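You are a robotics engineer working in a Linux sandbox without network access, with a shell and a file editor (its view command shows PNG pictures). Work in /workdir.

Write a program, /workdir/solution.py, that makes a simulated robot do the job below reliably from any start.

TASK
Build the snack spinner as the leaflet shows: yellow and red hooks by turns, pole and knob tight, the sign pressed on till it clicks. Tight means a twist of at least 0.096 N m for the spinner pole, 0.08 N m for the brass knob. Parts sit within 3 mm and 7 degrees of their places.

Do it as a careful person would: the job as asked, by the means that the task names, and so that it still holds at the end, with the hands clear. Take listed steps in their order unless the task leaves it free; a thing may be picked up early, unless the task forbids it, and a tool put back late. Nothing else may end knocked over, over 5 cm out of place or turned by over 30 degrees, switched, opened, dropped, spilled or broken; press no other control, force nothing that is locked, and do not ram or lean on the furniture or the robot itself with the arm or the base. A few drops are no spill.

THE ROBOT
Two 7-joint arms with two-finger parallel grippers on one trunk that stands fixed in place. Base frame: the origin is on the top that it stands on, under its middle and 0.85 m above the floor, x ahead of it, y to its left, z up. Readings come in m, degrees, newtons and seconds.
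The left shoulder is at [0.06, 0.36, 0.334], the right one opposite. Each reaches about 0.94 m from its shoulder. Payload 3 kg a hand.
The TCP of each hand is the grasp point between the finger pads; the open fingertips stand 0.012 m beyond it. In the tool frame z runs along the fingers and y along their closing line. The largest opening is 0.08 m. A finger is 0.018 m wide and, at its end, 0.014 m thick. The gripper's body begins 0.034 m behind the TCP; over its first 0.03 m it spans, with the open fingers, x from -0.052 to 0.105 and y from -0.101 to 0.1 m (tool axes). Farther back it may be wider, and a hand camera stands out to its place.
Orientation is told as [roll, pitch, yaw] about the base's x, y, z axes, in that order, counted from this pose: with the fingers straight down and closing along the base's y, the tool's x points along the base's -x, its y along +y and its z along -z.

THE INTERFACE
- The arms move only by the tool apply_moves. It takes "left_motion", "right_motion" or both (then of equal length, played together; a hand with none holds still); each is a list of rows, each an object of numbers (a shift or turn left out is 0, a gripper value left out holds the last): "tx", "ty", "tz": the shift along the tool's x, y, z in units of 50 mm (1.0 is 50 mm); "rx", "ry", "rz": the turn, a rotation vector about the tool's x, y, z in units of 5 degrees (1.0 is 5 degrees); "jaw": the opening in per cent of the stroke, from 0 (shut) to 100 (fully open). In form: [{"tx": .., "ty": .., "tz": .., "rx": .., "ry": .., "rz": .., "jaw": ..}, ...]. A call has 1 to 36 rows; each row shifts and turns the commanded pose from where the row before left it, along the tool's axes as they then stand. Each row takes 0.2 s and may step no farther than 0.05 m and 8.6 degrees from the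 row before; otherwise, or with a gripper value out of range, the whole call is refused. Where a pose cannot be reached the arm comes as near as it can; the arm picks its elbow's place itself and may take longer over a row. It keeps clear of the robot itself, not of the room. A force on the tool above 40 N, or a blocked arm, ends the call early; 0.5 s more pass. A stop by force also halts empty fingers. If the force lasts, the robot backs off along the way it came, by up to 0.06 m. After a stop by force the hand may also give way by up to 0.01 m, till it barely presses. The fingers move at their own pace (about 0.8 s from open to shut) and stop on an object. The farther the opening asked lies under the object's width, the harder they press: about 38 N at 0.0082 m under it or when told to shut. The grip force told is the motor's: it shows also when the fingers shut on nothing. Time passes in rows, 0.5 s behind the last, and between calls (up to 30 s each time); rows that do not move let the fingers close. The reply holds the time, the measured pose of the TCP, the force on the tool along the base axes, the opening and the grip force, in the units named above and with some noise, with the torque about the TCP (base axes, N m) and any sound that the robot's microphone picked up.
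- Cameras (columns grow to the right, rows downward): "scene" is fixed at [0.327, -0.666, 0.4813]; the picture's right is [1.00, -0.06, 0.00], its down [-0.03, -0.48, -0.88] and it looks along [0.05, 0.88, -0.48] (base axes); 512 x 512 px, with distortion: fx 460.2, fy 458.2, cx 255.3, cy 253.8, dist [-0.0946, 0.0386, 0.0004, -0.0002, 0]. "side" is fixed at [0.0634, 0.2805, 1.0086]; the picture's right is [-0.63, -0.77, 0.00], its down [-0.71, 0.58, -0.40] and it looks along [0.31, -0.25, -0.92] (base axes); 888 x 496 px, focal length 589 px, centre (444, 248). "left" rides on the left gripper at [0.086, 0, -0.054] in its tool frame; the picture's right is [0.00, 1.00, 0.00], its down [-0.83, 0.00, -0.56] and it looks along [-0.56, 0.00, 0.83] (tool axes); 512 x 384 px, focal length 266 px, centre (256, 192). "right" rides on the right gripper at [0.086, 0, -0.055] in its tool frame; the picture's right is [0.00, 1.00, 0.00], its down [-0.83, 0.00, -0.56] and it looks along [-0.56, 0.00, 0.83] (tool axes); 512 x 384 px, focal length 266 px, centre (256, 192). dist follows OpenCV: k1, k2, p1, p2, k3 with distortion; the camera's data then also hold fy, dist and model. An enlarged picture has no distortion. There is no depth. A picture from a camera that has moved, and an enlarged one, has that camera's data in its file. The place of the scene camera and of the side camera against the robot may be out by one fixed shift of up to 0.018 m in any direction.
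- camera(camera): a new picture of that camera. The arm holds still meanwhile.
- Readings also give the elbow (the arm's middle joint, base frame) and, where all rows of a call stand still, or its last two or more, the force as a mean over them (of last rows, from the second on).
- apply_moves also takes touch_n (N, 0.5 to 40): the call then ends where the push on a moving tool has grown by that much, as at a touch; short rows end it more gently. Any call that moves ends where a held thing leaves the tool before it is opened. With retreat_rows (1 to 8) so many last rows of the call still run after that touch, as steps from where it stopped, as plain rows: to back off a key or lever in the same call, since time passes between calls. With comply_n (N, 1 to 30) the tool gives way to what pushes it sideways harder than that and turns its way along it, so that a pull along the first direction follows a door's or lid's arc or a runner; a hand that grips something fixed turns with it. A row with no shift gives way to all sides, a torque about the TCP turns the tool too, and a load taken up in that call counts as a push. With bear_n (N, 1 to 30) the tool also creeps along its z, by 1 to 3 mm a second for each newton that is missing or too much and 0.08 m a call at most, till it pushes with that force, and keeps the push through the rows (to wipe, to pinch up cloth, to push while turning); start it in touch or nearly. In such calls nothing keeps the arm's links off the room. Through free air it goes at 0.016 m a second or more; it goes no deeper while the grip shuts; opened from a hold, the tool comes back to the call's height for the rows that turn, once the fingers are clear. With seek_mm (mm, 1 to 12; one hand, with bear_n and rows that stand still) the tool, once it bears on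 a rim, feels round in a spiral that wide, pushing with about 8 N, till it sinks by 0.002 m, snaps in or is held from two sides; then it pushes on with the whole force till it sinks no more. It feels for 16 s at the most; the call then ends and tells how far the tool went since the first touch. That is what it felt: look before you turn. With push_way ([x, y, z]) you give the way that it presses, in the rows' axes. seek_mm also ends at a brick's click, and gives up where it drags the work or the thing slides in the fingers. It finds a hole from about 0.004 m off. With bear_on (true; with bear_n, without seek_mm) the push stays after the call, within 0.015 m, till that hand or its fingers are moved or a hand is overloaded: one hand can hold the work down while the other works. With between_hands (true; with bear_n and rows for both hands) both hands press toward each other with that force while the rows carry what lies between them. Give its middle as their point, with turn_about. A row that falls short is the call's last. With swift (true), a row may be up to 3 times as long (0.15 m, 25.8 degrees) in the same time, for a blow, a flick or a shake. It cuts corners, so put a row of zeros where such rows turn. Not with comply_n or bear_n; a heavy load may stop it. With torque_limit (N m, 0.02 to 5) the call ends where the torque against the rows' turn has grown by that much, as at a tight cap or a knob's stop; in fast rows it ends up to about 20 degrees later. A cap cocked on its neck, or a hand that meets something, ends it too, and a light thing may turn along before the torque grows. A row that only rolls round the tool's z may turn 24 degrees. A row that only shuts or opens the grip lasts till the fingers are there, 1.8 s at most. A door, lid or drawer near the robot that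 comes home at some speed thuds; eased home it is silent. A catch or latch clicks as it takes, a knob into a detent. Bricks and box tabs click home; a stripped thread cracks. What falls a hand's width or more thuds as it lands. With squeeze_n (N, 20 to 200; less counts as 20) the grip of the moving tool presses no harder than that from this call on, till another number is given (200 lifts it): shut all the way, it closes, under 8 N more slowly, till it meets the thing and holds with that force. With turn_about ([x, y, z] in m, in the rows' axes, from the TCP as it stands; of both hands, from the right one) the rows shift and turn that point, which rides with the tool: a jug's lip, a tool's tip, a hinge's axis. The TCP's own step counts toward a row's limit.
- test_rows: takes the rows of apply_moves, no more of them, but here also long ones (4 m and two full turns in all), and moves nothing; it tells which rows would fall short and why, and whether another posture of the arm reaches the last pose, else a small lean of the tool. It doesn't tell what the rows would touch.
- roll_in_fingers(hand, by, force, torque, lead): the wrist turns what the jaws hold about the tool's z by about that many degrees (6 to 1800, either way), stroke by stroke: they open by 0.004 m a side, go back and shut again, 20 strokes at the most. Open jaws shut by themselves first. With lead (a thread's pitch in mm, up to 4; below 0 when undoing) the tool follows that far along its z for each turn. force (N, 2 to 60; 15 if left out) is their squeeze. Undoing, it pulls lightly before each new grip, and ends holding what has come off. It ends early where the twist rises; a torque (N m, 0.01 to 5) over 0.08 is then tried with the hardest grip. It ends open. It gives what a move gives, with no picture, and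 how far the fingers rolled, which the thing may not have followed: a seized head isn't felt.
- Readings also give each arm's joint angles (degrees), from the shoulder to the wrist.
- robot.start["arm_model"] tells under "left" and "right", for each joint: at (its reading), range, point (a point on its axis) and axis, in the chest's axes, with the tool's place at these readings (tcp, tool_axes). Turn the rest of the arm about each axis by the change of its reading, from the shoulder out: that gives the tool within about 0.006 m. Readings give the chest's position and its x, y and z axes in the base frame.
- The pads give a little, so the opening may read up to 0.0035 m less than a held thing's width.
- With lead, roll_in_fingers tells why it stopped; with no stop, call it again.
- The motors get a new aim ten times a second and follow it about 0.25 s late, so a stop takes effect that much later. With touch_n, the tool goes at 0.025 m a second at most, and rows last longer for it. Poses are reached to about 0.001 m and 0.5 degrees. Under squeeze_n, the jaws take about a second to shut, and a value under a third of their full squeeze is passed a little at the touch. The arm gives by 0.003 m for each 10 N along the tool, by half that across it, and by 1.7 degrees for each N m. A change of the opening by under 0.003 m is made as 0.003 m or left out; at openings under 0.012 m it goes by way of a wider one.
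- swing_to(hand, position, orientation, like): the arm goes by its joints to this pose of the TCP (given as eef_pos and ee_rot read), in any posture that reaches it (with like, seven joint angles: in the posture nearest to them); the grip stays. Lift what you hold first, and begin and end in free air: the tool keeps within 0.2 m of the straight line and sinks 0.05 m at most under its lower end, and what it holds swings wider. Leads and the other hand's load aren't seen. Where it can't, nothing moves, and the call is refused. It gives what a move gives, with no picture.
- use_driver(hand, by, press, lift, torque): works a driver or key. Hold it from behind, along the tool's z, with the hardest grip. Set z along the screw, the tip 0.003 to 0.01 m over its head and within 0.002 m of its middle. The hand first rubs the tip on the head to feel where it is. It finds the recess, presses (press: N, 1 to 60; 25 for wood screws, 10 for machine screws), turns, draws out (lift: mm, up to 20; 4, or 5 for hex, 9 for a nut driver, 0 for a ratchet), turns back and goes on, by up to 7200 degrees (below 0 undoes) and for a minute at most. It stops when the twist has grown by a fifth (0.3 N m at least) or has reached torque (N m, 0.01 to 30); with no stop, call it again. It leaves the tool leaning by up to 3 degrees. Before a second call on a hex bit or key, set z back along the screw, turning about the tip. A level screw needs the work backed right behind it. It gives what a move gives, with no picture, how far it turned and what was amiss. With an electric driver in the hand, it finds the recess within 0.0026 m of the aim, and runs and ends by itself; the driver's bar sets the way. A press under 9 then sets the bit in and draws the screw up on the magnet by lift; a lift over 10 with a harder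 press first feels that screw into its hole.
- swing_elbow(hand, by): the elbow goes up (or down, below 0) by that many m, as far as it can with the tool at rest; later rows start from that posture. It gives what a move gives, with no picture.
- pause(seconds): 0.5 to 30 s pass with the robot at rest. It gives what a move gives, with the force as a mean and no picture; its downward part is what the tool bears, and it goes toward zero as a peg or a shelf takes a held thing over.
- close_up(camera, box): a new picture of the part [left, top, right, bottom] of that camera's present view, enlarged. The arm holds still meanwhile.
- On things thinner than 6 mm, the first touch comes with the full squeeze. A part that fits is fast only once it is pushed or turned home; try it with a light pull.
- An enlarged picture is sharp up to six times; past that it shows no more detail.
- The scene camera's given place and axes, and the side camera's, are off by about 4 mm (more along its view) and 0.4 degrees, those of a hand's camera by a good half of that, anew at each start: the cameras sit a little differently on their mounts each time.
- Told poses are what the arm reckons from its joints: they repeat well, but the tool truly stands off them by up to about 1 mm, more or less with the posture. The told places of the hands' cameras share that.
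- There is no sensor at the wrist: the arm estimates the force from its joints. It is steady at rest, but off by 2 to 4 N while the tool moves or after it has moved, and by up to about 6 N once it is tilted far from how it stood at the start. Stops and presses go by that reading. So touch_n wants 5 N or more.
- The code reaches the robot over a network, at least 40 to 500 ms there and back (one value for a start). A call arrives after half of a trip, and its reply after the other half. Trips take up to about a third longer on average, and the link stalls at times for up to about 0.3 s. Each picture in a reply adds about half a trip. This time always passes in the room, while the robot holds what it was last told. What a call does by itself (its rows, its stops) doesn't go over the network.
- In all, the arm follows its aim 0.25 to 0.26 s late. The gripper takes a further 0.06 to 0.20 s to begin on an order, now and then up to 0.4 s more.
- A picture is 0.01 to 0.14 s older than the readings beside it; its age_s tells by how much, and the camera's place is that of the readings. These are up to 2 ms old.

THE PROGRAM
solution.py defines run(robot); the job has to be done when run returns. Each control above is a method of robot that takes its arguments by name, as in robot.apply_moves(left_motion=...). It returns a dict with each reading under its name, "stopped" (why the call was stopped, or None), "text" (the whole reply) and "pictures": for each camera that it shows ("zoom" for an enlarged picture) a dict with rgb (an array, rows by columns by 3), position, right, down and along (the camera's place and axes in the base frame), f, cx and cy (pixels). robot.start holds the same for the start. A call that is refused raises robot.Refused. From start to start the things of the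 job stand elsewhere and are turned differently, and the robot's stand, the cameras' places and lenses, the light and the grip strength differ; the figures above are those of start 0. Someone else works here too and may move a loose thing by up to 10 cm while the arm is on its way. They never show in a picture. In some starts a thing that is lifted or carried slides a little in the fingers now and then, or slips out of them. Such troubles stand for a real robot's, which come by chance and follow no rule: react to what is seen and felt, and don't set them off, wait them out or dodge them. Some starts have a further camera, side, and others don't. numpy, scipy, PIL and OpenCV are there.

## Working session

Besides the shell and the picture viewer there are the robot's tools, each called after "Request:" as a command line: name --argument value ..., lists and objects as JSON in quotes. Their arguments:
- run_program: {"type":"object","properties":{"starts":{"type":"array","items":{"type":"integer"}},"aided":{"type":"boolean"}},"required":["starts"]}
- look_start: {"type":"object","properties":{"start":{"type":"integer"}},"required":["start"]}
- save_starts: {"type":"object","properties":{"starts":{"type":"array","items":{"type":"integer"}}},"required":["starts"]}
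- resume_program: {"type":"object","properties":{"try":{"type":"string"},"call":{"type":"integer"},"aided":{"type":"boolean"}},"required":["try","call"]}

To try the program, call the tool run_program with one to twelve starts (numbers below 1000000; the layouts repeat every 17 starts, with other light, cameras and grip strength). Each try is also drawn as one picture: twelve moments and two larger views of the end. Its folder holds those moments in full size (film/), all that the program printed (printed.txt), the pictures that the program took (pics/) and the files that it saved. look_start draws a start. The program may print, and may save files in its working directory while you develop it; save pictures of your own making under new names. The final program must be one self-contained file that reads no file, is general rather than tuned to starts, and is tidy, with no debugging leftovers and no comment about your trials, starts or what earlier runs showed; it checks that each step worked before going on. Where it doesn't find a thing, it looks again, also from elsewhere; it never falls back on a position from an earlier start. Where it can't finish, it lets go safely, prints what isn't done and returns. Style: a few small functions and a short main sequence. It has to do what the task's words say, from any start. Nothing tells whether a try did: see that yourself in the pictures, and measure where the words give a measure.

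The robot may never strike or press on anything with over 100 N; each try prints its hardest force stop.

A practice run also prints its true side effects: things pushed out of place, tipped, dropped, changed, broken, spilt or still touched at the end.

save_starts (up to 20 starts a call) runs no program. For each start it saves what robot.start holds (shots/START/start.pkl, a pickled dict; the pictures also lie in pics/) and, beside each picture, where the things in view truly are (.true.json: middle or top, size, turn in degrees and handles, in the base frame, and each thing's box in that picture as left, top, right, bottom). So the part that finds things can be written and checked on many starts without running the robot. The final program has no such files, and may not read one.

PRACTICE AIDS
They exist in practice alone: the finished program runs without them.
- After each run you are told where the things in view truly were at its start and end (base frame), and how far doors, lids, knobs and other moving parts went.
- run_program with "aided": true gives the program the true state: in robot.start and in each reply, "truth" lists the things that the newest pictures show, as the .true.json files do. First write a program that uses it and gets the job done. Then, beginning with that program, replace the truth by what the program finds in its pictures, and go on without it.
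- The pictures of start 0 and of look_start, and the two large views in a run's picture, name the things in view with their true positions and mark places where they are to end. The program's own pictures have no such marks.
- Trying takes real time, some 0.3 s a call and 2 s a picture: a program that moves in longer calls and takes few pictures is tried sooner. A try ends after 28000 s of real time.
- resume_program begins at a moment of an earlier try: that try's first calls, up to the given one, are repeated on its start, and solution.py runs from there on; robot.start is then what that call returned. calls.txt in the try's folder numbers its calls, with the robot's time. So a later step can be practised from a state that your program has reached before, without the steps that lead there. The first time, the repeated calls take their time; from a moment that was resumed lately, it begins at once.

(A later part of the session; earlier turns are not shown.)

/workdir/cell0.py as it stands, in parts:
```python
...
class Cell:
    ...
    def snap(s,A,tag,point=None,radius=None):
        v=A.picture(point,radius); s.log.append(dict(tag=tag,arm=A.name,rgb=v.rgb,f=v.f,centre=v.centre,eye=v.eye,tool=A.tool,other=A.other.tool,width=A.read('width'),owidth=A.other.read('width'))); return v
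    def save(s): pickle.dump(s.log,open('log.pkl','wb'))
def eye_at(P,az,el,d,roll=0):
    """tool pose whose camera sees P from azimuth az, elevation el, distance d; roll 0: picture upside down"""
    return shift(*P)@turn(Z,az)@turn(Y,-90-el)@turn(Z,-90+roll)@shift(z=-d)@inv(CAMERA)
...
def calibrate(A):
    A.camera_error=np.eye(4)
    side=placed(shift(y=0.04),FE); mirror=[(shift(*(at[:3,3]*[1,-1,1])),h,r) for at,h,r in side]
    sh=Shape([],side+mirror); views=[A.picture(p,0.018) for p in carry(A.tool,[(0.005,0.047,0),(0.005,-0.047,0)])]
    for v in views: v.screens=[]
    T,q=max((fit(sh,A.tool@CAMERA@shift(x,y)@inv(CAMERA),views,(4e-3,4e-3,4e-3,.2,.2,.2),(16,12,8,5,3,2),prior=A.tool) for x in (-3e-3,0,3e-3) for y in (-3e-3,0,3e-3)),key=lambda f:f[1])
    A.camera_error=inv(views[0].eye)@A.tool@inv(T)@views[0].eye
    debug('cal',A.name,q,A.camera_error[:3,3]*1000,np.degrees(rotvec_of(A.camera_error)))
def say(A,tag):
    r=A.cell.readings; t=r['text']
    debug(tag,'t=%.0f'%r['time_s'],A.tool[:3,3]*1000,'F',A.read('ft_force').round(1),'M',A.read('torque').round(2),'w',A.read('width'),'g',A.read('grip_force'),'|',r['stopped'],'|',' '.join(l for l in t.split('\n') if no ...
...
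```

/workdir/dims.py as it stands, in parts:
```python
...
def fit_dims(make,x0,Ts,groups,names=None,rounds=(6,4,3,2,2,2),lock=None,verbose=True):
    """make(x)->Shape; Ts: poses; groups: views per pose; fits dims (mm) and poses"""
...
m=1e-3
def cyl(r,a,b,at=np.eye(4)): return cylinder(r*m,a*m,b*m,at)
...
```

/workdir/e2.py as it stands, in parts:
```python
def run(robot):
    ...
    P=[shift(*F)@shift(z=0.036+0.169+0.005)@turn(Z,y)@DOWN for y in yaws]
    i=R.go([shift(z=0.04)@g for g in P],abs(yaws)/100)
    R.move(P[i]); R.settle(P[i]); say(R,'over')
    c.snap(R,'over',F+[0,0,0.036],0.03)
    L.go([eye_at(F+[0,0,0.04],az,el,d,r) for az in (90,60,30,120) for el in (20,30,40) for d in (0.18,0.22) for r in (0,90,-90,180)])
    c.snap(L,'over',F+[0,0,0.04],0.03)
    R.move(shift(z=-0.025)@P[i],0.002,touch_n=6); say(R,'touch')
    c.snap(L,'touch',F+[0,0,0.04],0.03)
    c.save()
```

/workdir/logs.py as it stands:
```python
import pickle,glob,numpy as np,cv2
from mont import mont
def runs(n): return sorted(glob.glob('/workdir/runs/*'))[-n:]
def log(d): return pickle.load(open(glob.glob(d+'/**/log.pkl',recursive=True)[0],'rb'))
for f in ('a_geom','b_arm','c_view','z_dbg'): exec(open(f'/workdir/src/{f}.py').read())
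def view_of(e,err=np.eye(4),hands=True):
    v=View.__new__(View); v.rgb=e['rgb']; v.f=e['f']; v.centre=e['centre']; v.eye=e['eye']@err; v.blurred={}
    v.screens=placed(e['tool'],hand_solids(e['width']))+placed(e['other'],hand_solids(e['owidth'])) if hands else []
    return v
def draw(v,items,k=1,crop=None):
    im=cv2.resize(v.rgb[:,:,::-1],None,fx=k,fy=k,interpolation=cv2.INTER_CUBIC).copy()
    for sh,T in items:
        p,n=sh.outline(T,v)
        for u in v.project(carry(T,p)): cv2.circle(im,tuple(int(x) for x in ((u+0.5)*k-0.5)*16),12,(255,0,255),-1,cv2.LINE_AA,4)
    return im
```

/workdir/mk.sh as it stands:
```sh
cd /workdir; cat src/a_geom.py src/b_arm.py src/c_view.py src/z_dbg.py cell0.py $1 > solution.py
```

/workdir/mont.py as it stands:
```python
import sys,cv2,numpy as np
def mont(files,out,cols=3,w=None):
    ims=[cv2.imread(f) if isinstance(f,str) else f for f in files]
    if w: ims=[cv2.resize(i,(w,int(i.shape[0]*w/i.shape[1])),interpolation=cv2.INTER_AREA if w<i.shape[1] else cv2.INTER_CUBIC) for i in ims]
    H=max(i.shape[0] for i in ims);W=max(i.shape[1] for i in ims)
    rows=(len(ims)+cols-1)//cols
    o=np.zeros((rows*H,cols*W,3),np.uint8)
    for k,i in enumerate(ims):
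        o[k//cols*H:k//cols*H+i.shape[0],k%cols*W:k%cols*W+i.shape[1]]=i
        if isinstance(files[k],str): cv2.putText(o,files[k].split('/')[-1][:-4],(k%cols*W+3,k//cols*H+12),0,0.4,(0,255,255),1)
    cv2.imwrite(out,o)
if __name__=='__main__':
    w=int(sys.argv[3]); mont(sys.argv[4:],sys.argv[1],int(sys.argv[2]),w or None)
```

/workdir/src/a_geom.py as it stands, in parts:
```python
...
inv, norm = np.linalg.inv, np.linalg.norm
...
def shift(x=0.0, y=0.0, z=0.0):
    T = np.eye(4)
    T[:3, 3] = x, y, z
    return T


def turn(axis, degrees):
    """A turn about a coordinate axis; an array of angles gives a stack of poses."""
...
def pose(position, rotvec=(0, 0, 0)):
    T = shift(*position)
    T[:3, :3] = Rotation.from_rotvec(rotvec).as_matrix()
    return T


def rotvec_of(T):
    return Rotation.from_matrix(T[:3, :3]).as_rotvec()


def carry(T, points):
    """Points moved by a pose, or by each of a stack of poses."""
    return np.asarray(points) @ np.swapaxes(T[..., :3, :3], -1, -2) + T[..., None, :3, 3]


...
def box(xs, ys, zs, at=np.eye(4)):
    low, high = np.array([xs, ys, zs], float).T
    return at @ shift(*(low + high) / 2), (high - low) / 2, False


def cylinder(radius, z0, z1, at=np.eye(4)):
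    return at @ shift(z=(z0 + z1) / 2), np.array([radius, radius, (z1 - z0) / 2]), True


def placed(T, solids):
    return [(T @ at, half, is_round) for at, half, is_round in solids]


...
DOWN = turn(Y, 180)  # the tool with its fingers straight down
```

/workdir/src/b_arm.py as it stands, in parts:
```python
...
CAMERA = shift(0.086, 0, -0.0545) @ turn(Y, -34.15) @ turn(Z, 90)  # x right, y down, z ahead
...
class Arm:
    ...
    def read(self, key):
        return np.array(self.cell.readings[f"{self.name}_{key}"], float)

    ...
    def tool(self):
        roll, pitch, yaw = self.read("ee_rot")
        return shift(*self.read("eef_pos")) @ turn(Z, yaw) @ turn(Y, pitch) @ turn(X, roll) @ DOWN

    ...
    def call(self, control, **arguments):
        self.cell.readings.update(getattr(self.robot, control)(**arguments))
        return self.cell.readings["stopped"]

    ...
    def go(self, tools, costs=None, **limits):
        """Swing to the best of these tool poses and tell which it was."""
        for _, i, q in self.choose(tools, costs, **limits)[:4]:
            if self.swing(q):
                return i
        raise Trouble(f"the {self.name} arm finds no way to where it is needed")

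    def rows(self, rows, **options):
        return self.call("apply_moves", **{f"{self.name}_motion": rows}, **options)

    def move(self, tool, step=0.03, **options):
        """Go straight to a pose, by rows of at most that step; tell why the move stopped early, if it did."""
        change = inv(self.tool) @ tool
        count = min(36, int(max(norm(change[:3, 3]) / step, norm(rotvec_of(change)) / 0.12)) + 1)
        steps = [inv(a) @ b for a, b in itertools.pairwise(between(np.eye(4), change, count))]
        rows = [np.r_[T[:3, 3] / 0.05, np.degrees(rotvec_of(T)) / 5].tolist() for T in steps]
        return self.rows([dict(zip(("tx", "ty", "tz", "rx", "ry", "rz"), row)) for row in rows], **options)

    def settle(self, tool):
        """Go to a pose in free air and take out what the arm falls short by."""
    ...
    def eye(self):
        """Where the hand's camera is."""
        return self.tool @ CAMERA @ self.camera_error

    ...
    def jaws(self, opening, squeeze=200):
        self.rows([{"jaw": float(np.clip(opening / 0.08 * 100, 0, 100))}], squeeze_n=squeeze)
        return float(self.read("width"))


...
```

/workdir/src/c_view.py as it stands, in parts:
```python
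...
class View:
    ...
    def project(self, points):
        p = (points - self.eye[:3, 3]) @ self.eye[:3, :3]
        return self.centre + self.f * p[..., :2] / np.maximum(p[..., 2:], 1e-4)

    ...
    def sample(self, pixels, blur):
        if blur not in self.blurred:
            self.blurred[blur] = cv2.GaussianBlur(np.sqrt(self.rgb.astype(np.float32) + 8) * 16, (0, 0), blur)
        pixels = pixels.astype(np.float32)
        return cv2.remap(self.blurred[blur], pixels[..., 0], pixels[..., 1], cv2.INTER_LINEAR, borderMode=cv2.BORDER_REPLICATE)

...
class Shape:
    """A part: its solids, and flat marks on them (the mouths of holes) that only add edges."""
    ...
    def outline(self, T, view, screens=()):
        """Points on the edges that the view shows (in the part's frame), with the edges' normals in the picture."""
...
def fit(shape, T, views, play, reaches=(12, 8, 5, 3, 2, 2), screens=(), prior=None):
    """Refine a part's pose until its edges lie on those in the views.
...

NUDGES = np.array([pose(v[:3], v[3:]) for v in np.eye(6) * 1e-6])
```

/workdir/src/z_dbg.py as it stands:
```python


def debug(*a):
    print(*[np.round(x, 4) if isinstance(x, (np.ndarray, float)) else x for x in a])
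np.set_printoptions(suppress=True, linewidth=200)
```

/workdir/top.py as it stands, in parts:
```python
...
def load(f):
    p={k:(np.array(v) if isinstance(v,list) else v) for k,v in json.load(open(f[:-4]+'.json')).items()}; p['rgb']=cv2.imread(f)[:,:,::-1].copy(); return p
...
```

```bash
cd /workdir && python3 - <<'E'
from logs import *
ERR=pickle.load(open('err.pkl','rb'))
for k,v in ERR.items(): print(k,(v[:3,3]*1000).round(2),np.degrees(rotvec_of(v)).round(2))
l=log('runs/009_start3')
print([e['tag'] for e in l])
mont([e['rgb'][:,:,::-1] for e in l],'/tmp/m.png',4,400)
E
ls runs/009_start3/pics | head -30
```

```text
('runs/008_start20', 'right') [ 0.1   2.22 -2.13] [ 0.35  0.02 -0.07]
('runs/008_start20', 'left') [ 1.28  2.78 -1.92] [0.05 0.02 0.25]
('runs/008_start3', 'right') [ 1.85 -0.89 -4.23] [-0.04  0.09 -0.07]
('runs/008_start3', 'left') [-0.23  0.44 -0.01] [-0.27 -0.09  0.  ]
['pole', 'poletop', 'polebot', 'pole', 'poletop', 'polebot', 'pole', 'poletop', 'polebot', 'held', 'held', 'held', 'over', 'over', 'touch']
000_left.json
000_left.png
000_right.json
000_right.png
000_scene.json
000_scene.png
000_side.json
000_side.png
002_zoom.json
002_zoom.png
003_zoom.json
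003_zoom.png
004_zoom.json
004_zoom.png
005_zoom.json
005_zoom.png
007_zoom.json
007_zoom.png
009_zoom.json
009_zoom.png
010_zoom.json
010_zoom.png
012_zoom.json
012_zoom.png
013_zoom.json
013_zoom.png
014_zoom.json
014_zoom.png
016_zoom.json
016_zoom.png
```

View /tmp/m.png

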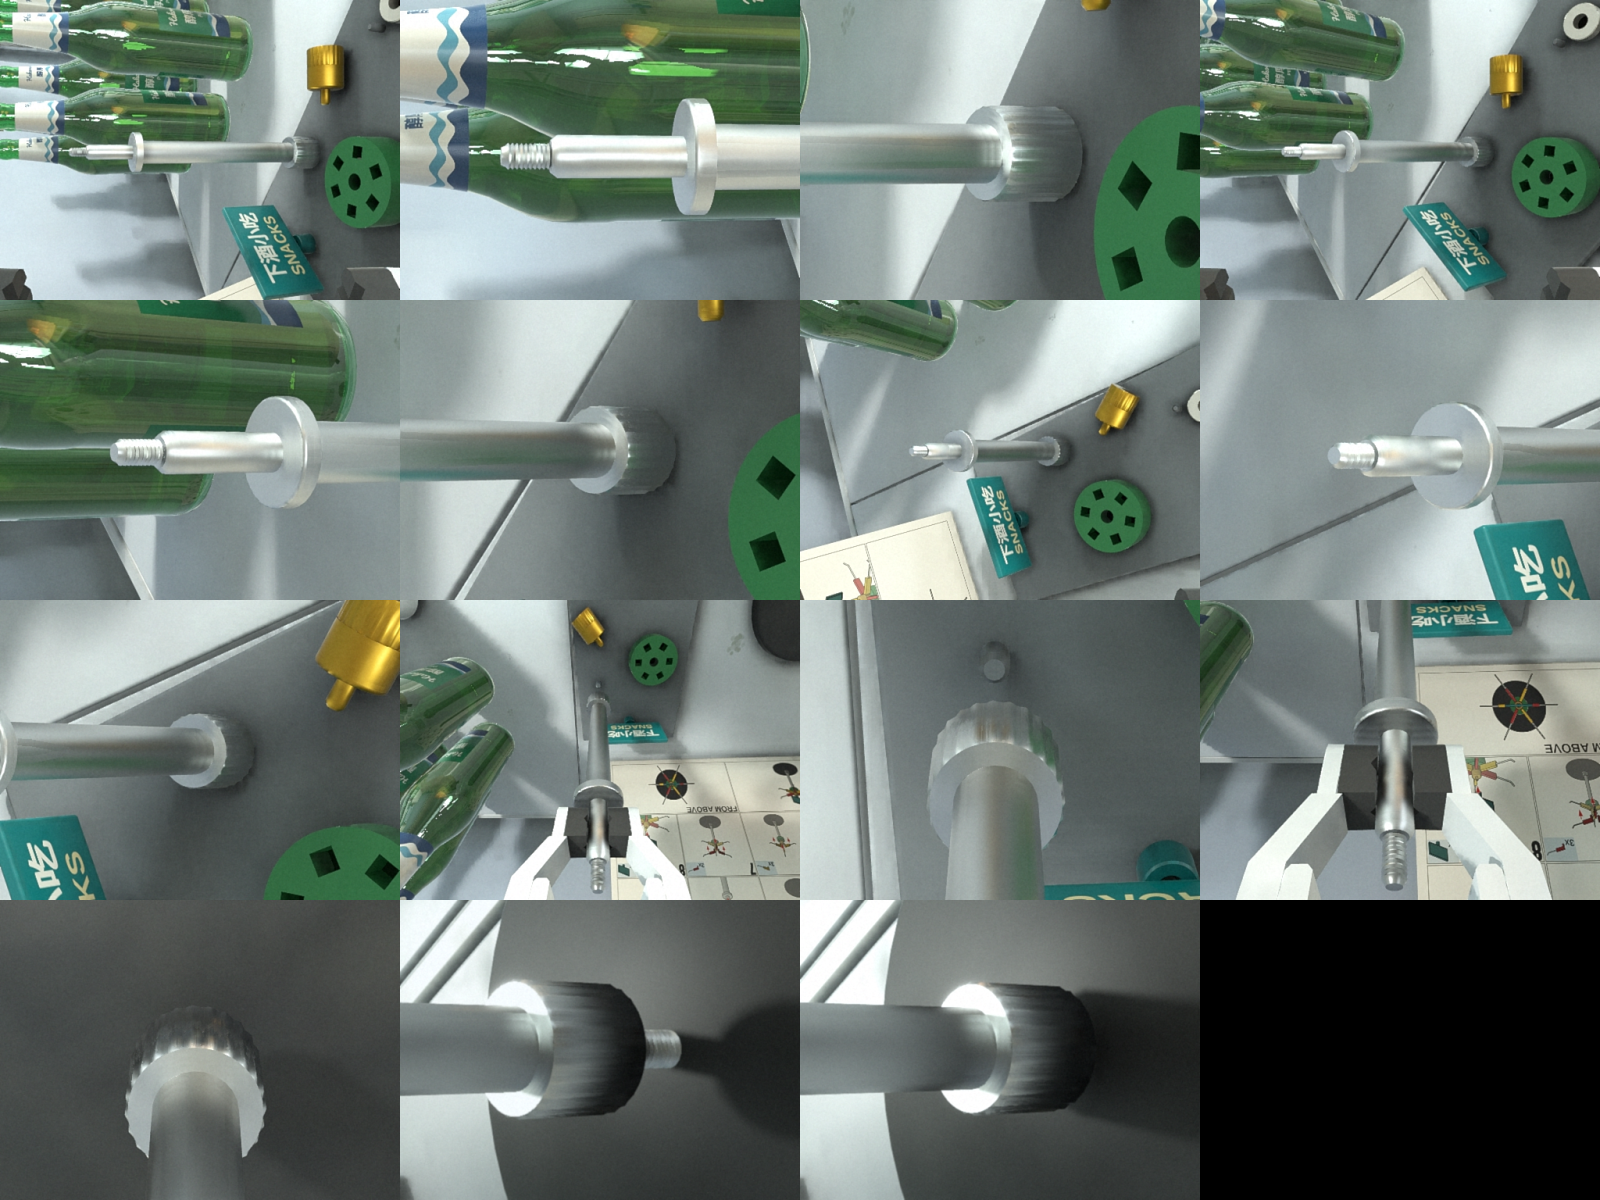

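```bash
cd /workdir && python3 - <<'E'
s=open('src/c_view.py').read()
s=s.replace('''NUDGES = np.array([pose(v[:3], v[3:]) for v in np.eye(6) * 1e-6])''','''NUDGES = np.array([pose(v[:3], v[3:]) for v in np.eye(6) * 1e-6])


def grid(reach, step):
    """Shifts up to that far along x, y and z."""
    axes = [np.arange(-round(r / s), round(r / s) + 1) * s for r, s in np.broadcast(reach, step)]
    return np.array([shift(*p) for p in itertools.product(*axes)])


def search(shape, T, views, poses, blur, screens=(), keep=3):
    """The few of the poses, all near T, at which the part's edges have the most support."""
    score = np.zeros(len(poses))
    for view in views:
        points, normals = shape.outline(T, view, screens)
        few = slice(None, None, len(points) // 200 + 1)
        if len(points):
            pixels = view.project(carry(poses, points[few]))
            step = norm(view.sample(pixels + blur * normals[few], blur) - view.sample(pixels - blur * normals[few], blur), axis=-1)
            score += (step / (step + 30)).mean(1)
    best = []
    for i in np.argsort(-score)[:300]:
        pixels = views[0].project(carry(poses[i], points_round(shape)))
        if all(abs(pixels - other).max() > 3 * blur for _, other in best):
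            best.append((poses[i], pixels))
            if len(best) == keep:
                break
    return [T for T, _ in best]


def points_round(shape):
    return [at[:3, 3] for at, _, _ in shape.solids + shape.marks]
''')
open('src/c_view.py','w').write(s)
s=open('cell0.py').read()
s=s.replace("for x in (-3e-3,0,3e-3) for y in (-3e-3,0,3e-3))","for S in search(sh,A.tool,views,A.tool@CAMERA@grid((0.007,0.007,0.01),(0.001,0.001,0.002))@inv(CAMERA),4,keep=5))").replace("A.tool@CAMERA@shift(x,y)@inv(CAMERA),views,(4e-3,4e-3,4e-3,.2,.2,.2),(16,12,8,5,3,2)","S,views,(4e-3,4e-3,4e-3,.2,.2,.2),(12,8,5,3,2,2)")
open('cell0.py','w').write(s)
s=open('e2.py').read()
s=s.replace("    c.save()","""    R.rows([{}]*3,bear_n=8); say(R,'bear')
    for k in range(3):
        R.call('roll_in_fingers',hand='right',by=1800,force=15,torque=0.15,lead=1.25); say(R,'roll')
        c.snap(L,'roll',F+[0,0,0.04],0.03)
        if 'twist' in c.readings['text']: break
    c.snap(R,'roll'); c.snap(L,'roll')
    c.save()""")
open('e2.py','w').write(s)
E
sh mk.sh e2.py
```

```text
(no output)
```

Request:
run_program --starts '[3]' --aided true

```text
start 3: the program ran to its end; ended at 60 s after 52 calls; force stops 0; side effects: none; picture: runs/010_start3/film.png
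truly, at the start (base frame, m): spinner foot middle [0.274, 0.104, 0.018], turned -131.0 degrees; bearing ring middle [0.259, -0.153, 0.014], turned 135.0 degrees; spinner hub middle [0.356, -0.095, 0.021], turned -87.0 degrees; yellow hook middle [0.245, 0.354, 0.023], turned -90.0 degrees; yellow hook middle [0.285, 0.354, 0.023], turned -90.0 degrees; red hook middle [0.325, 0.354, 0.023], turned -90.0 degrees; red hook middle [0.365, 0.354, 0.023], turned -90.0 degrees; yellow hook middle [0.405, 0.354, 0.023], turned -90.0 degrees; red hook middle [0.445, 0.354, 0.023], turned -90.0 degrees; spinner pole middle [0.389, -0.163, 0.106], turned -87.0 degrees; brass knob middle [0.325, -0.174, 0.023], turned 39.0 degrees; snack sign middle [0.447, -0.116, 0.042], turned -87.0 degrees; spinner leaflet middle [0.62, 0.066, 0.133], turned -88.0 degrees; right curtain middle [0.176, 0.723, 0.359], slid to 0.6446 (shut 0.0, open 0.806); hook board middle [0.345, 0.35, 0.011], turned -90.0 degrees; bean packet middle [0.18, 0.59, 0.06], turned -90.0 degrees
truly, at the end (base frame, m): spinner foot middle [0.274, 0.104, 0.018], turned -131.0 degrees; bearing ring middle [0.259, -0.153, 0.014], turned 135.0 degrees; spinner hub middle [0.356, -0.095, 0.021], turned -87.0 degrees; yellow hook middle [0.245, 0.354, 0.023], turned -90.0 degrees; yellow hook middle [0.285, 0.354, 0.023], turned -90.0 degrees; red hook middle [0.325, 0.354, 0.023], turned -90.0 degrees; red hook middle [0.365, 0.354, 0.023], turned -90.0 degrees; yellow hook middle [0.405, 0.354, 0.023], turned -90.0 degrees; red hook middle [0.445, 0.354, 0.023], turned -90.0 degrees; spinner pole middle [0.295, 0.11, 0.123], turned -88.0 degrees; brass knob middle [0.324, -0.172, 0.023], turned 121.0 degrees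; snack sign middle [0.447, -0.116, 0.042], turned -87.0 degrees; hook board middle [0.345, 0.35, 0.011], turned -90.0 degrees; spinner leaflet middle [0.62, 0.066, 0.133], turned -88.0 degrees; pole board middle [0.357, -0.12, 0.011], turned -87.0 degrees
truly, parts that move: right curtain slides from 0 (shut) to 806 (open) mm: 644.6 at the start, 644.6 to 644.6 on the way, 644.6 at the end; ring pull turns from 0 (shut) to 85 (open) degrees: -0 at the start, -0 to -0 on the way, -0 at the end
cal left 0.8905 [-0.6696  0.8946 -0.8595] [ 0.0217 -0.0037  0.0121]
cal right 0.7909 [ 1.7264 -0.4621 -4.3983] [0.0238 0.0781 0.0963]
at t=18 [ 388.7 -163.1  179.4] F [ 0.5  0.7 -1.5] M [-0.09  0.31 -0.05] w 0.0802 g 0.0 | None | right joints allow a turn about the tool's z of: [90.0, -280.0]
grip t=19 [ 388.7 -163.   179.3] F [ 0.8  0.2 -1.4] M [-0.01  0.29 -0.07] w 0.0099 g 28.8 | None | right joints allow a turn about the tool's z of: [90.0, -280.0]
lift t=21 [ 388.7 -163.2  199.2] F [ 0.4  0.7 -2.4] M [-0.04  0.14  0.11] w 0.0099 g 29.0 | None | right joints allow a turn about the tool's z of: [90.0, -280.0]
lift t=22 [ 388.9 -163.8  248.9] F [ 0.7  0.5 -2.6] M [-0.08  0.16  0.07] w 0.0099 g 28.3 | None | right joints allow a turn about the tool's z of: [130.0, -280.0]
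over t=33 [273.7 103.8 210.3] F [ 1.3  0.3 -2.1] M [ 0.15  0.39 -0.01] w 0.0099 g 29.3 | None | right joints allow a turn about the tool's z of: [50.0, -320.0]
touch t=38 [273.9 103.9 205.1] F [-0.2  0.  -0.2] M [0.19 0.26 0.08] w 0.0099 g 29.3 | stopped in row 5 (right hand): the force on the tool changed by as much as was asked; the commanded pose now lies on the row's line, as far along as the tool got | right joints allow a turn about the tool's z of: [40.0, -320.0] stopped in row 5 (right hand): the force on the tool changed by as much as was asked; the commanded pose now lies on the row's line, as far along as the tool got
bear t=39 [273.9 104.2 205. ] F [-0.3 -0.5  7.4] M [0.07 0.26 0.08] w 0.0099 g 29.6 | None | right joints allow a turn about the tool's z of: [40.0, -320.0]
roll t=54 [273.8 104.  202.8] F [ 0.  -0.2 -0.1] M [0.32 0.11 0.07] w 0.0 g 17.6 | the grip shut on nothing | fingers rolled: 0.0 strokes: 0 stopped: the grip shut on nothing
roll t=56 [273.8 104.  202.8] F [ 0.  -0.1 -0.1] M [0.32 0.11 0.07] w 0.0 g 17.3 | the jaws are shut, and hold nothing | fingers rolled: 0.0 strokes: 0 stopped: the jaws are shut, and hold nothing
roll t=59 [273.8 104.  202.8] F [ 0.  -0.1 -0.1] M [0.32 0.11 0.08] w 0.0 g 17.5 | the jaws are shut, and hold nothing | fingers rolled: 0.0 strokes: 0 stopped: the jaws are shut, and hold nothing
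```

```bash
cd /workdir && cat > t.py <<'E'
from dims import *
l=log('runs/010_start3')
V=lambda *tags:[view_of(e) for e in l if e['tag'] in tags]
f=lambda x:Shape([cyl(x[0],0,x[1]),cyl(x[2],x[1],x[3]),cyl(x[4],x[3],x[5]),cyl(x[6],x[5],x[7]),cyl(x[8],x[7],x[9])])
x0=[13,22,8,144,14,149,5,181,3,191]
T=shift(0.389,-0.163,0.01); vs=V('poletop','polebot')
T,q=fit(f(x0),T,vs,[2e-3]*2+[0,0,0,0]); print(q)
x,Ts=fit_dims(f,x0,[T],[vs],'R0 h0 R1 h1 Rc hc Rs hs Rt ht'.split(),lock=[2,3,4,5],rounds=(12,10,8,6,4,3,2,2))
ims=[draw(v,[(f(x),Ts[0])]) for v in vs]+[e['rgb'][:,:,::-1] for e in l if e['tag'] in('touch','roll')][:3]
mont(ims,'/tmp/m.png',3)
E
python3 t.py
```

```text
0.523779299541814
{'R0': 12.59, 'h0': 22.69, 'R1': 7.95, 'h1': 145.18, 'Rc': 13.84, 'hc': 150.09, 'Rs': 4.97, 'hs': 181.79, 'Rt': 3.01, 'ht': 190.79} q 0.68 [array([ 389.1, -163.7,   10. ])]
```

View /tmp/m.png

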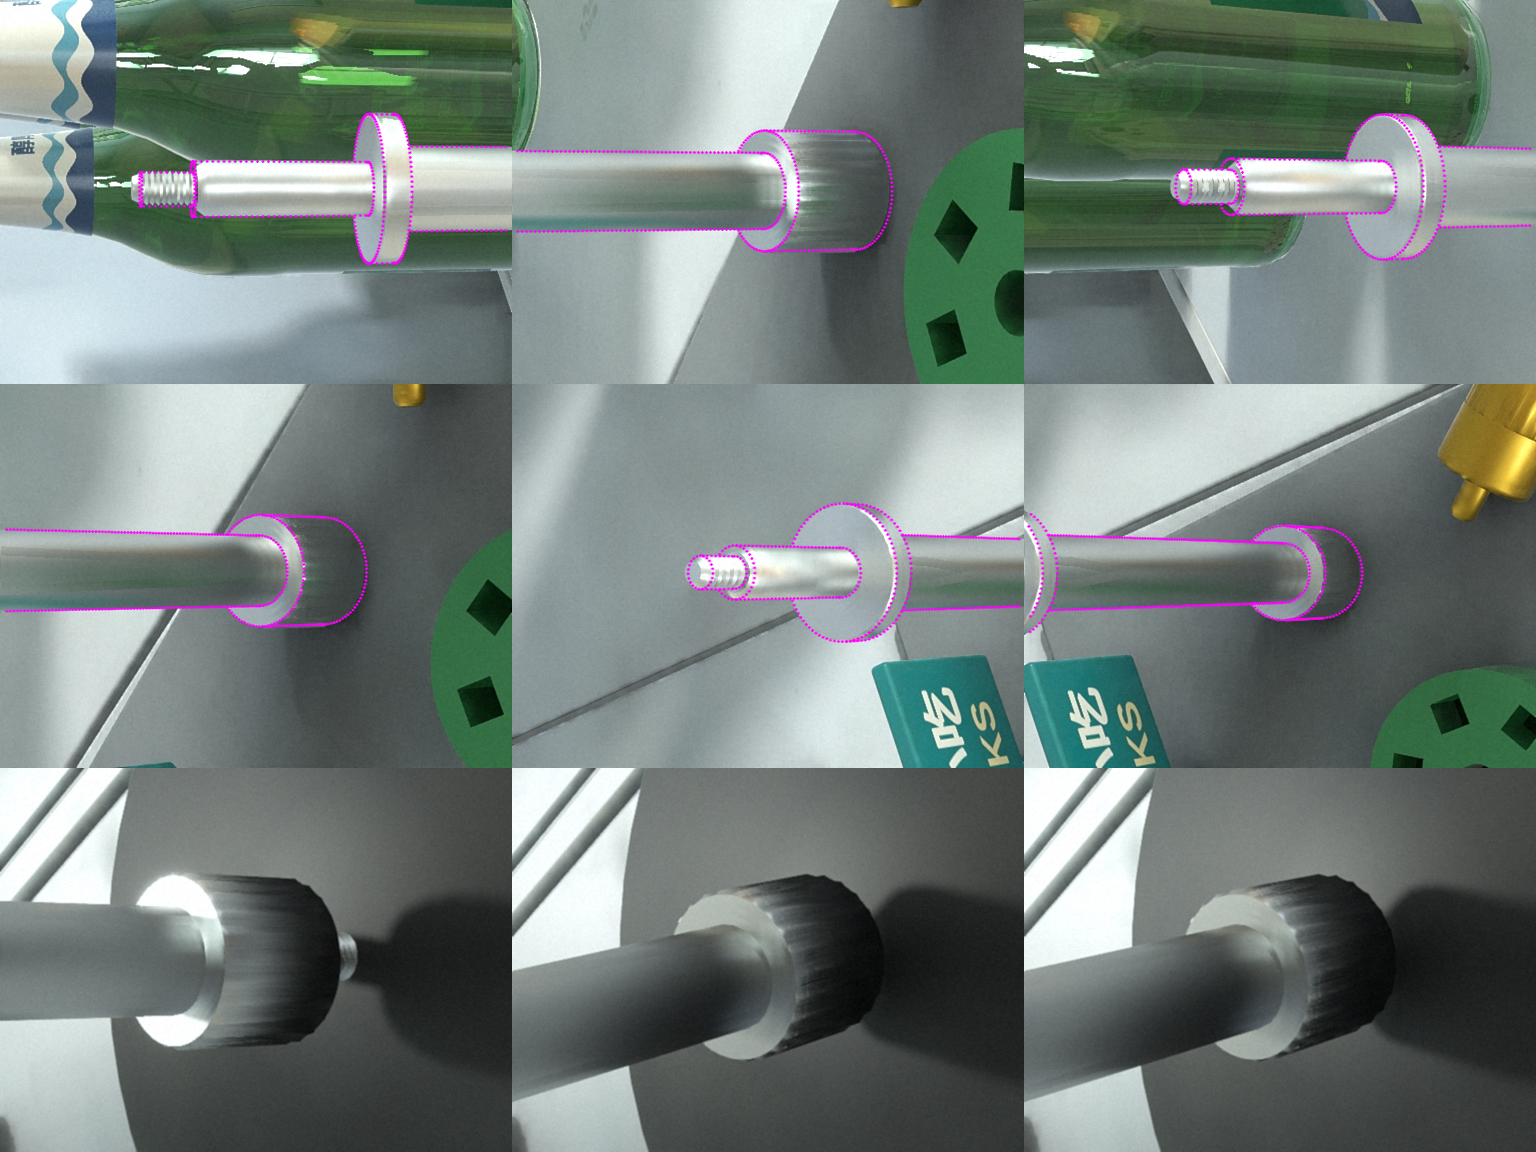

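```bash
cd /workdir && cat >> cell0.py <<'E'
def cyl(r,a,b,at=np.eye(4)): return cylinder(r*1e-3,a*1e-3,b*1e-3,at)
def bx(xs,ys,zs,at=np.eye(4)): return box(*[np.array(v)*1e-3 for v in (xs,ys,zs)],at)
POLE=Shape([cyl(12.6,0,22.5),cyl(8,22.5,145),cyl(13.9,145,150),cyl(5,150,182),cyl(3,182,191.5)])
STUD=Shape([cyl(4,22,33.8),cyl(3,33.8,36)])
RING=Shape([cyl(13,0.6,7.4),cyl(12.4,0,8)],[cyl(5.5,8,8)])
HUB=Shape([cyl(29,0,22)],[cyl(5.45,22,22)]+[bx((15,23),(-4,4),(22,22),turn(Z,60*k)) for k in range(6)])
KNOB=Shape([cyl(13,0,14),cyl(13,14,29.2),cyl(3.27,29.2,41)],[cyl(3.5,0,0)])
SIGN=Shape([cyl(7.2,0,14.5),bx((-44,44),(-2.4,2.4),(14.5,64))])
def moved(sh,T): return Shape(placed(T,sh.solids),placed(T,sh.marks))
def in_hand(A,sh,G,spots,play=(2e-3,3e-4,2e-3,.5,3,.5)):
    c=A.cell
    vs=[c.snap(A,'held',carry(A.tool@G,[p])[0],r) for p,r in spots]
    T,q=fit(moved(sh,G),A.tool,vs,play)
    D=inv(A.tool)@T; debug('in hand',q,D[:3,3]*1000,np.degrees(rotvec_of(D)))
    return D@G
def look(A,sh,T,p,r,play,screens=(),tag='look'):
    v=A.cell.snap(A,tag,carry(T,[p])[0],r)
    S=search(sh,T,[v],T@grid((0.005,0.005,0),0.001),3,screens)
    U,q=max((fit(sh,s,[v],play,(8,5,3,2,2),screens,prior=T) for s in S),key=lambda f:f[1])
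    D=inv(T)@U; debug(tag,q,U[:3,3]*1000,D[:3,3]*1000,np.degrees(rotvec_of(D)))
    return U
def say(A,tag):
    r=A.cell.readings; t=r['text']
    debug(tag,'t=%.0f'%r['time_s'],A.tool[:3,3]*1000,'F',A.read('ft_force').round(1),'M',A.read('torque').round(2),'w',A.read('width'),'g',A.read('grip_force'),'|',str(r['stopped'])[:60],'|',' '.join(l for l in t.split('\n') if not l.startswith(('left_','right_','time_s','chest','right joints','left joints','stopped in row')))[:400])
E
cat > e2.py <<'E'
def run(robot):
    c=Cell(robot); L,R=c.arms
    tr=lambda n: np.array(c.truth[n]['centre'])
    F=shift(*tr('spinner foot')[:2]); pole=shift(*tr('spinner pole')[:2],0.01); sg=tr('snack sign')
    c.extra=[cylinder(0.014,0,0.192,pole),cylinder(0.05,0,0.08,shift(*sg[:2])),box((0,1),(-1,1),(0,0.045))]
    L.move(shift(0.45,0.38,0.38)@DOWN)
    calibrate(L); calibrate(R)
    yaws=np.arange(-180,180,15)
    G=[shift(z=0.166)@turn(Z,y)@DOWN for y in yaws]
    i=R.go([shift(z=0.06)@pole@g for g in G],abs(yaws)/100); g=G[i]
    pole=look(R,POLE,pole,(0,0,0.13),0.07,(3e-3,3e-3,5e-4,0,0,0))
    c.extra=c.extra[1:]
    R.move(pole@g); R.settle(pole@g); say(R,'at')
    R.jaws(0); H=inv(R.tool)@pole
    R.move(shift(z=0.02)@pole@g,0.005)
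    R.move(shift(z=0.07)@pole@g); say(R,'lift')
    R.load=placed(H,POLE.solids)
    P=[F@shift(z=0.036)@turn(Z,y)@inv(H) for y in yaws]
    i=R.go([g@shift(-0.025,0,-0.02) for g in P],abs(yaws)/100)
    H=in_hand(R,POLE,H,[((0,0,0.02),0.03),((0,0,0.16),0.04)])
    F=look(R,STUD,F,(0,0,0.03),0.02,(3e-3,3e-3,3e-4,0,0,0),placed(R.tool@H,POLE.solids))
    goal=F@shift(z=0.036)@turn(Z,yaws[i])@inv(H)
    R.move(shift(z=0.003)@goal); R.settle(shift(z=0.003)@goal); say(R,'over')
    L.go([eye_at(F[:3,3]+[0,0,0.04],az,el,d,r) for az in (90,60,30,120) for el in (20,30,40) for d in (0.18,0.22) for r in (0,90,-90,180)])
    c.snap(L,'over',F[:3,3]+[0,0,0.04],0.03)
    R.move(shift(z=-0.025)@goal,0.002,touch_n=6); say(R,'touch')
    c.snap(L,'touch',F[:3,3]+[0,0,0.04],0.03)
    R.rows([{}]*3,bear_n=8,seek_mm=3); say(R,'seek')
    for k in range(3):
        R.call('roll_in_fingers',hand='right',by=1800,force=15,torque=0.15,lead=1.25); say(R,'roll')
        c.snap(L,'roll',F[:3,3]+[0,0,0.04],0.03)
        if 'twist' in c.readings['text']: break
    c.snap(R,'roll'); c.snap(L,'roll')
    c.save()
E
sh mk.sh e2.py
```

```text
(no output)
```

Request:
run_program --starts '[3]' --aided true

```text
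start 3: the program ran to its end; ended at 128 s after 37 calls; force stops 0; side effects: none; picture: runs/011_start3/film.png
truly, at the start (base frame, m): spinner foot middle [0.274, 0.104, 0.018], turned -131.0 degrees; bearing ring middle [0.259, -0.153, 0.014], turned 135.0 degrees; spinner hub middle [0.356, -0.095, 0.021], turned -87.0 degrees; yellow hook middle [0.245, 0.354, 0.023], turned -90.0 degrees; yellow hook middle [0.285, 0.354, 0.023], turned -90.0 degrees; red hook middle [0.325, 0.354, 0.023], turned -90.0 degrees; red hook middle [0.365, 0.354, 0.023], turned -90.0 degrees; yellow hook middle [0.405, 0.354, 0.023], turned -90.0 degrees; red hook middle [0.445, 0.354, 0.023], turned -90.0 degrees; spinner pole middle [0.389, -0.163, 0.106], turned -87.0 degrees; brass knob middle [0.325, -0.174, 0.023], turned 39.0 degrees; snack sign middle [0.447, -0.116, 0.042], turned -87.0 degrees; spinner leaflet middle [0.62, 0.066, 0.133], turned -88.0 degrees; right curtain middle [0.176, 0.723, 0.359], slid to 0.6446 (shut 0.0, open 0.806); hook board middle [0.345, 0.35, 0.011], turned -90.0 degrees; bean packet middle [0.18, 0.59, 0.06], turned -90.0 degrees
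truly, at the end (base frame, m): spinner foot middle [0.275, 0.106, 0.018], turned -129.0 degrees; bearing ring middle [0.258, -0.153, 0.014], turned 135.0 degrees; spinner hub middle [0.356, -0.095, 0.021], turned -87.0 degrees; yellow hook middle [0.245, 0.354, 0.023], turned -90.0 degrees; yellow hook middle [0.285, 0.354, 0.023], turned -90.0 degrees; red hook middle [0.325, 0.354, 0.023], turned -90.0 degrees; red hook middle [0.365, 0.354, 0.023], turned -90.0 degrees; yellow hook middle [0.405, 0.354, 0.023], turned -90.0 degrees; red hook middle [0.445, 0.354, 0.023], turned -90.0 degrees; spinner pole middle [0.275, 0.106, 0.12], turned 105.0 degrees; brass knob middle [0.324, -0.172, 0.023], turned 121.0 degrees; snack sign middle [0.447, -0.116, 0.042], turned -87.0 degrees; hook board middle [0.345, 0.35, 0.011], turned -90.0 degrees; spinner leaflet middle [0.62, 0.066, 0.133], turned -88.0 degrees; pole board middle [0.357, -0.12, 0.011], turned -87.0 degrees
truly, parts that move: right curtain slides from 0 (shut) to 806 (open) mm: 644.6 at the start, 644.6 to 644.6 on the way, 644.6 at the end
cal left 0.8836 [-0.7631  0.8812 -0.833 ] [0.0372 0.0239 0.0662]
cal right 0.7949 [ 1.7811 -0.4963 -4.491 ] [0.0238 0.0742 0.0922]
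look 0.7207 [ 389.0351 -163.6995    9.9224] [ 0.0351 -0.6995 -0.0776] [-0. -0.  0.]
at t=12 [ 388.8 -163.6  175.9] F [ 1.  -0.4 -1.6] M [0.2  0.17 0.05] w 0.0802 g 0.0 | None | 
lift t=16 [ 389.1 -163.8  246.1] F [ 0.8  0.1 -3.2] M [ 0.15  0.02 -0.13] w 0.0099 g 29.1 | None | 
in hand 0.6509 [-0.4567 -0.143  -0.4452] [-0.1735 -0.0567 -0.0022]
look 0.7928 [274.0694 103.4748   0.0064] [ 0.0694 -0.5252  0.0064] [ 0.  0. -0.]
over t=26 [273.7 103.  204.9] F [ 0.4  1.  -1.7] M [0.08 0.25 0.04] w 0.0099 g 29.4 | None | 
touch t=31 [274.  103.5 192.4] F [ 1.3  0.5 -0.3] M [ 0.16  0.35 -0.07] w 0.0099 g 28.4 | stopped in row 9 (right hand): the force on the tool changed | 
seek t=36 [274.1 103.4 192.3] F [ 0.5  1.3 -0.2] M [ 0.24  0.32 -0.16] w 0.0099 g 28.8 | stopped in row 3 (right hand): it sank and bears again, or i | the right tool went since the first touch: [0.0, -0.0003, 0.0]
roll t=100 [274.9 105.8 190.1] F [-0.4  0.7 -1. ] M [ 0.21  0.02 -0.03] w 0.0179 g 0.1 | None | fingers rolled: 532.0 strokes: 9
roll t=127 [274.5 107.  195.5] F [ 0.6  0.9 -1.4] M [0.01 0.07 0.12] w 0.0574 g 0.2 | the twist at the wrist rose to the torque asked for | fingers rolled: 2.0 strokes: 2 stopped: the twist at the wrist rose to the torque asked for
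```

```bash
cd /workdir && cat runs/011_start3/calls.txt | cut -c1-200 | tail -22; python3 - <<'E'
from logs import *
l=log('runs/011_start3')
print([e['tag'] for e in l])
mont([e['rgb'][:,:,::-1] for e in l],'/tmp/m.png',4,400)
E
```

```text
16 15.8 s apply_moves
17 17.2 s swing_to
18 19.5 s swing_to
19 19.7 s close_up
20 19.9 s close_up
21 20.3 s close_up
22 22.2 s apply_moves
23 23.1 s apply_moves
24 23.9 s apply_moves
25 24.8 s apply_moves
26 25.6 s apply_moves
27 28.0 s swing_to
28 28.1 s close_up
29 30.7 s apply_moves
30 30.8 s close_up
31 35.5 s apply_moves
32 100.3 s roll_in_fingers
33 100.4 s close_up
34 127.0 s roll_in_fingers
35 127.2 s close_up
36 127.5 s camera
37 127.8 s camera
['look', 'held', 'held', 'look', 'over', 'touch', 'roll', 'roll', 'roll', 'roll']
```

View /tmp/m.png

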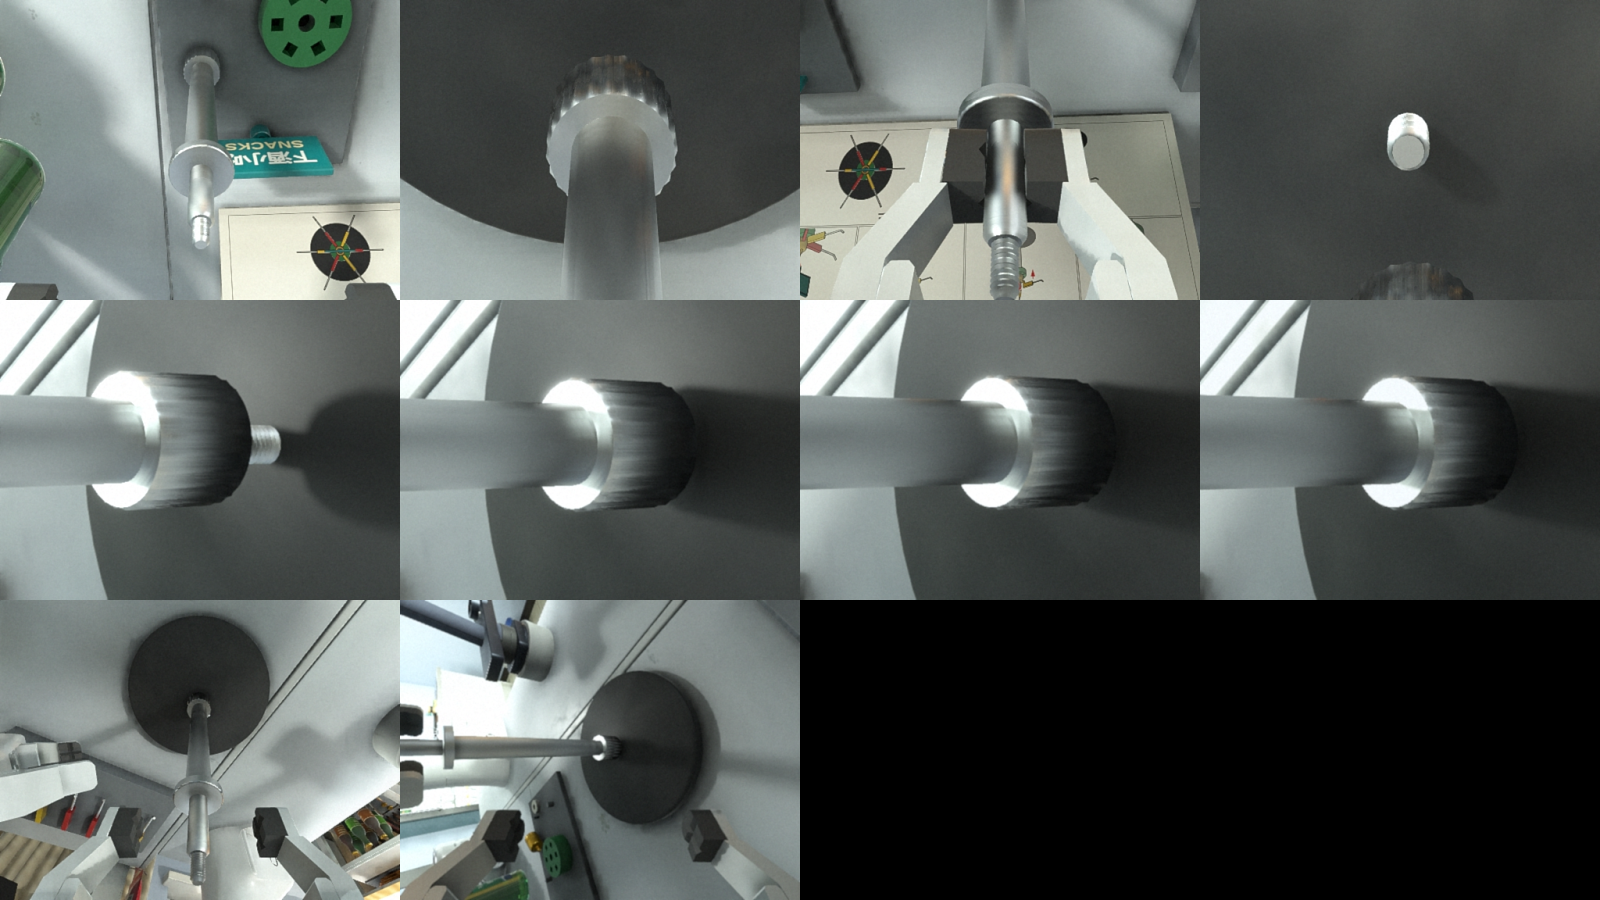

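```bash
cd /workdir && cat >> cell0.py <<'E'
import os
def restore(robot):
    st=pickle.load(open('/workdir/shots/3/start.pkl','rb')) if False else None
def truths(c,cam='scene'):
    return {t['name']:t for t in c.robot.camera(camera=cam).get('truth',[])}
E
cat > e3.py <<'E'
def run(robot):
    print(list(robot.start))
    c=Cell(robot); L,R=c.arms
    def st(tag):
        t=truths(c); debug(tag,R.tool[:3,3]*1000,'yaw',R.read('ee_rot')[2],'Fz',R.read('ft_force')[2],'Mz',R.read('torque')[2],t['spinner pole']['yaw'],t['spinner pole']['centre'],t['spinner foot']['yaw'],t['spinner foot']['centre'],str(c.readings['stopped'])[:50])
    st('0')
    for k in range(4):
        R.jaws(0.02); R.rows([{'rz':-4}]*(9 if k else 13)); R.jaws(0); st('grip')
        for j in range(4):
            s=R.rows([{'rz':3,'tz':1.25*15/360/50}]*3+[{}]*3); st(j)
            if k>=2 and R.read('torque')[2]>0.5: return
E
sh mk.sh e3.py
```

```text
(no output)
```

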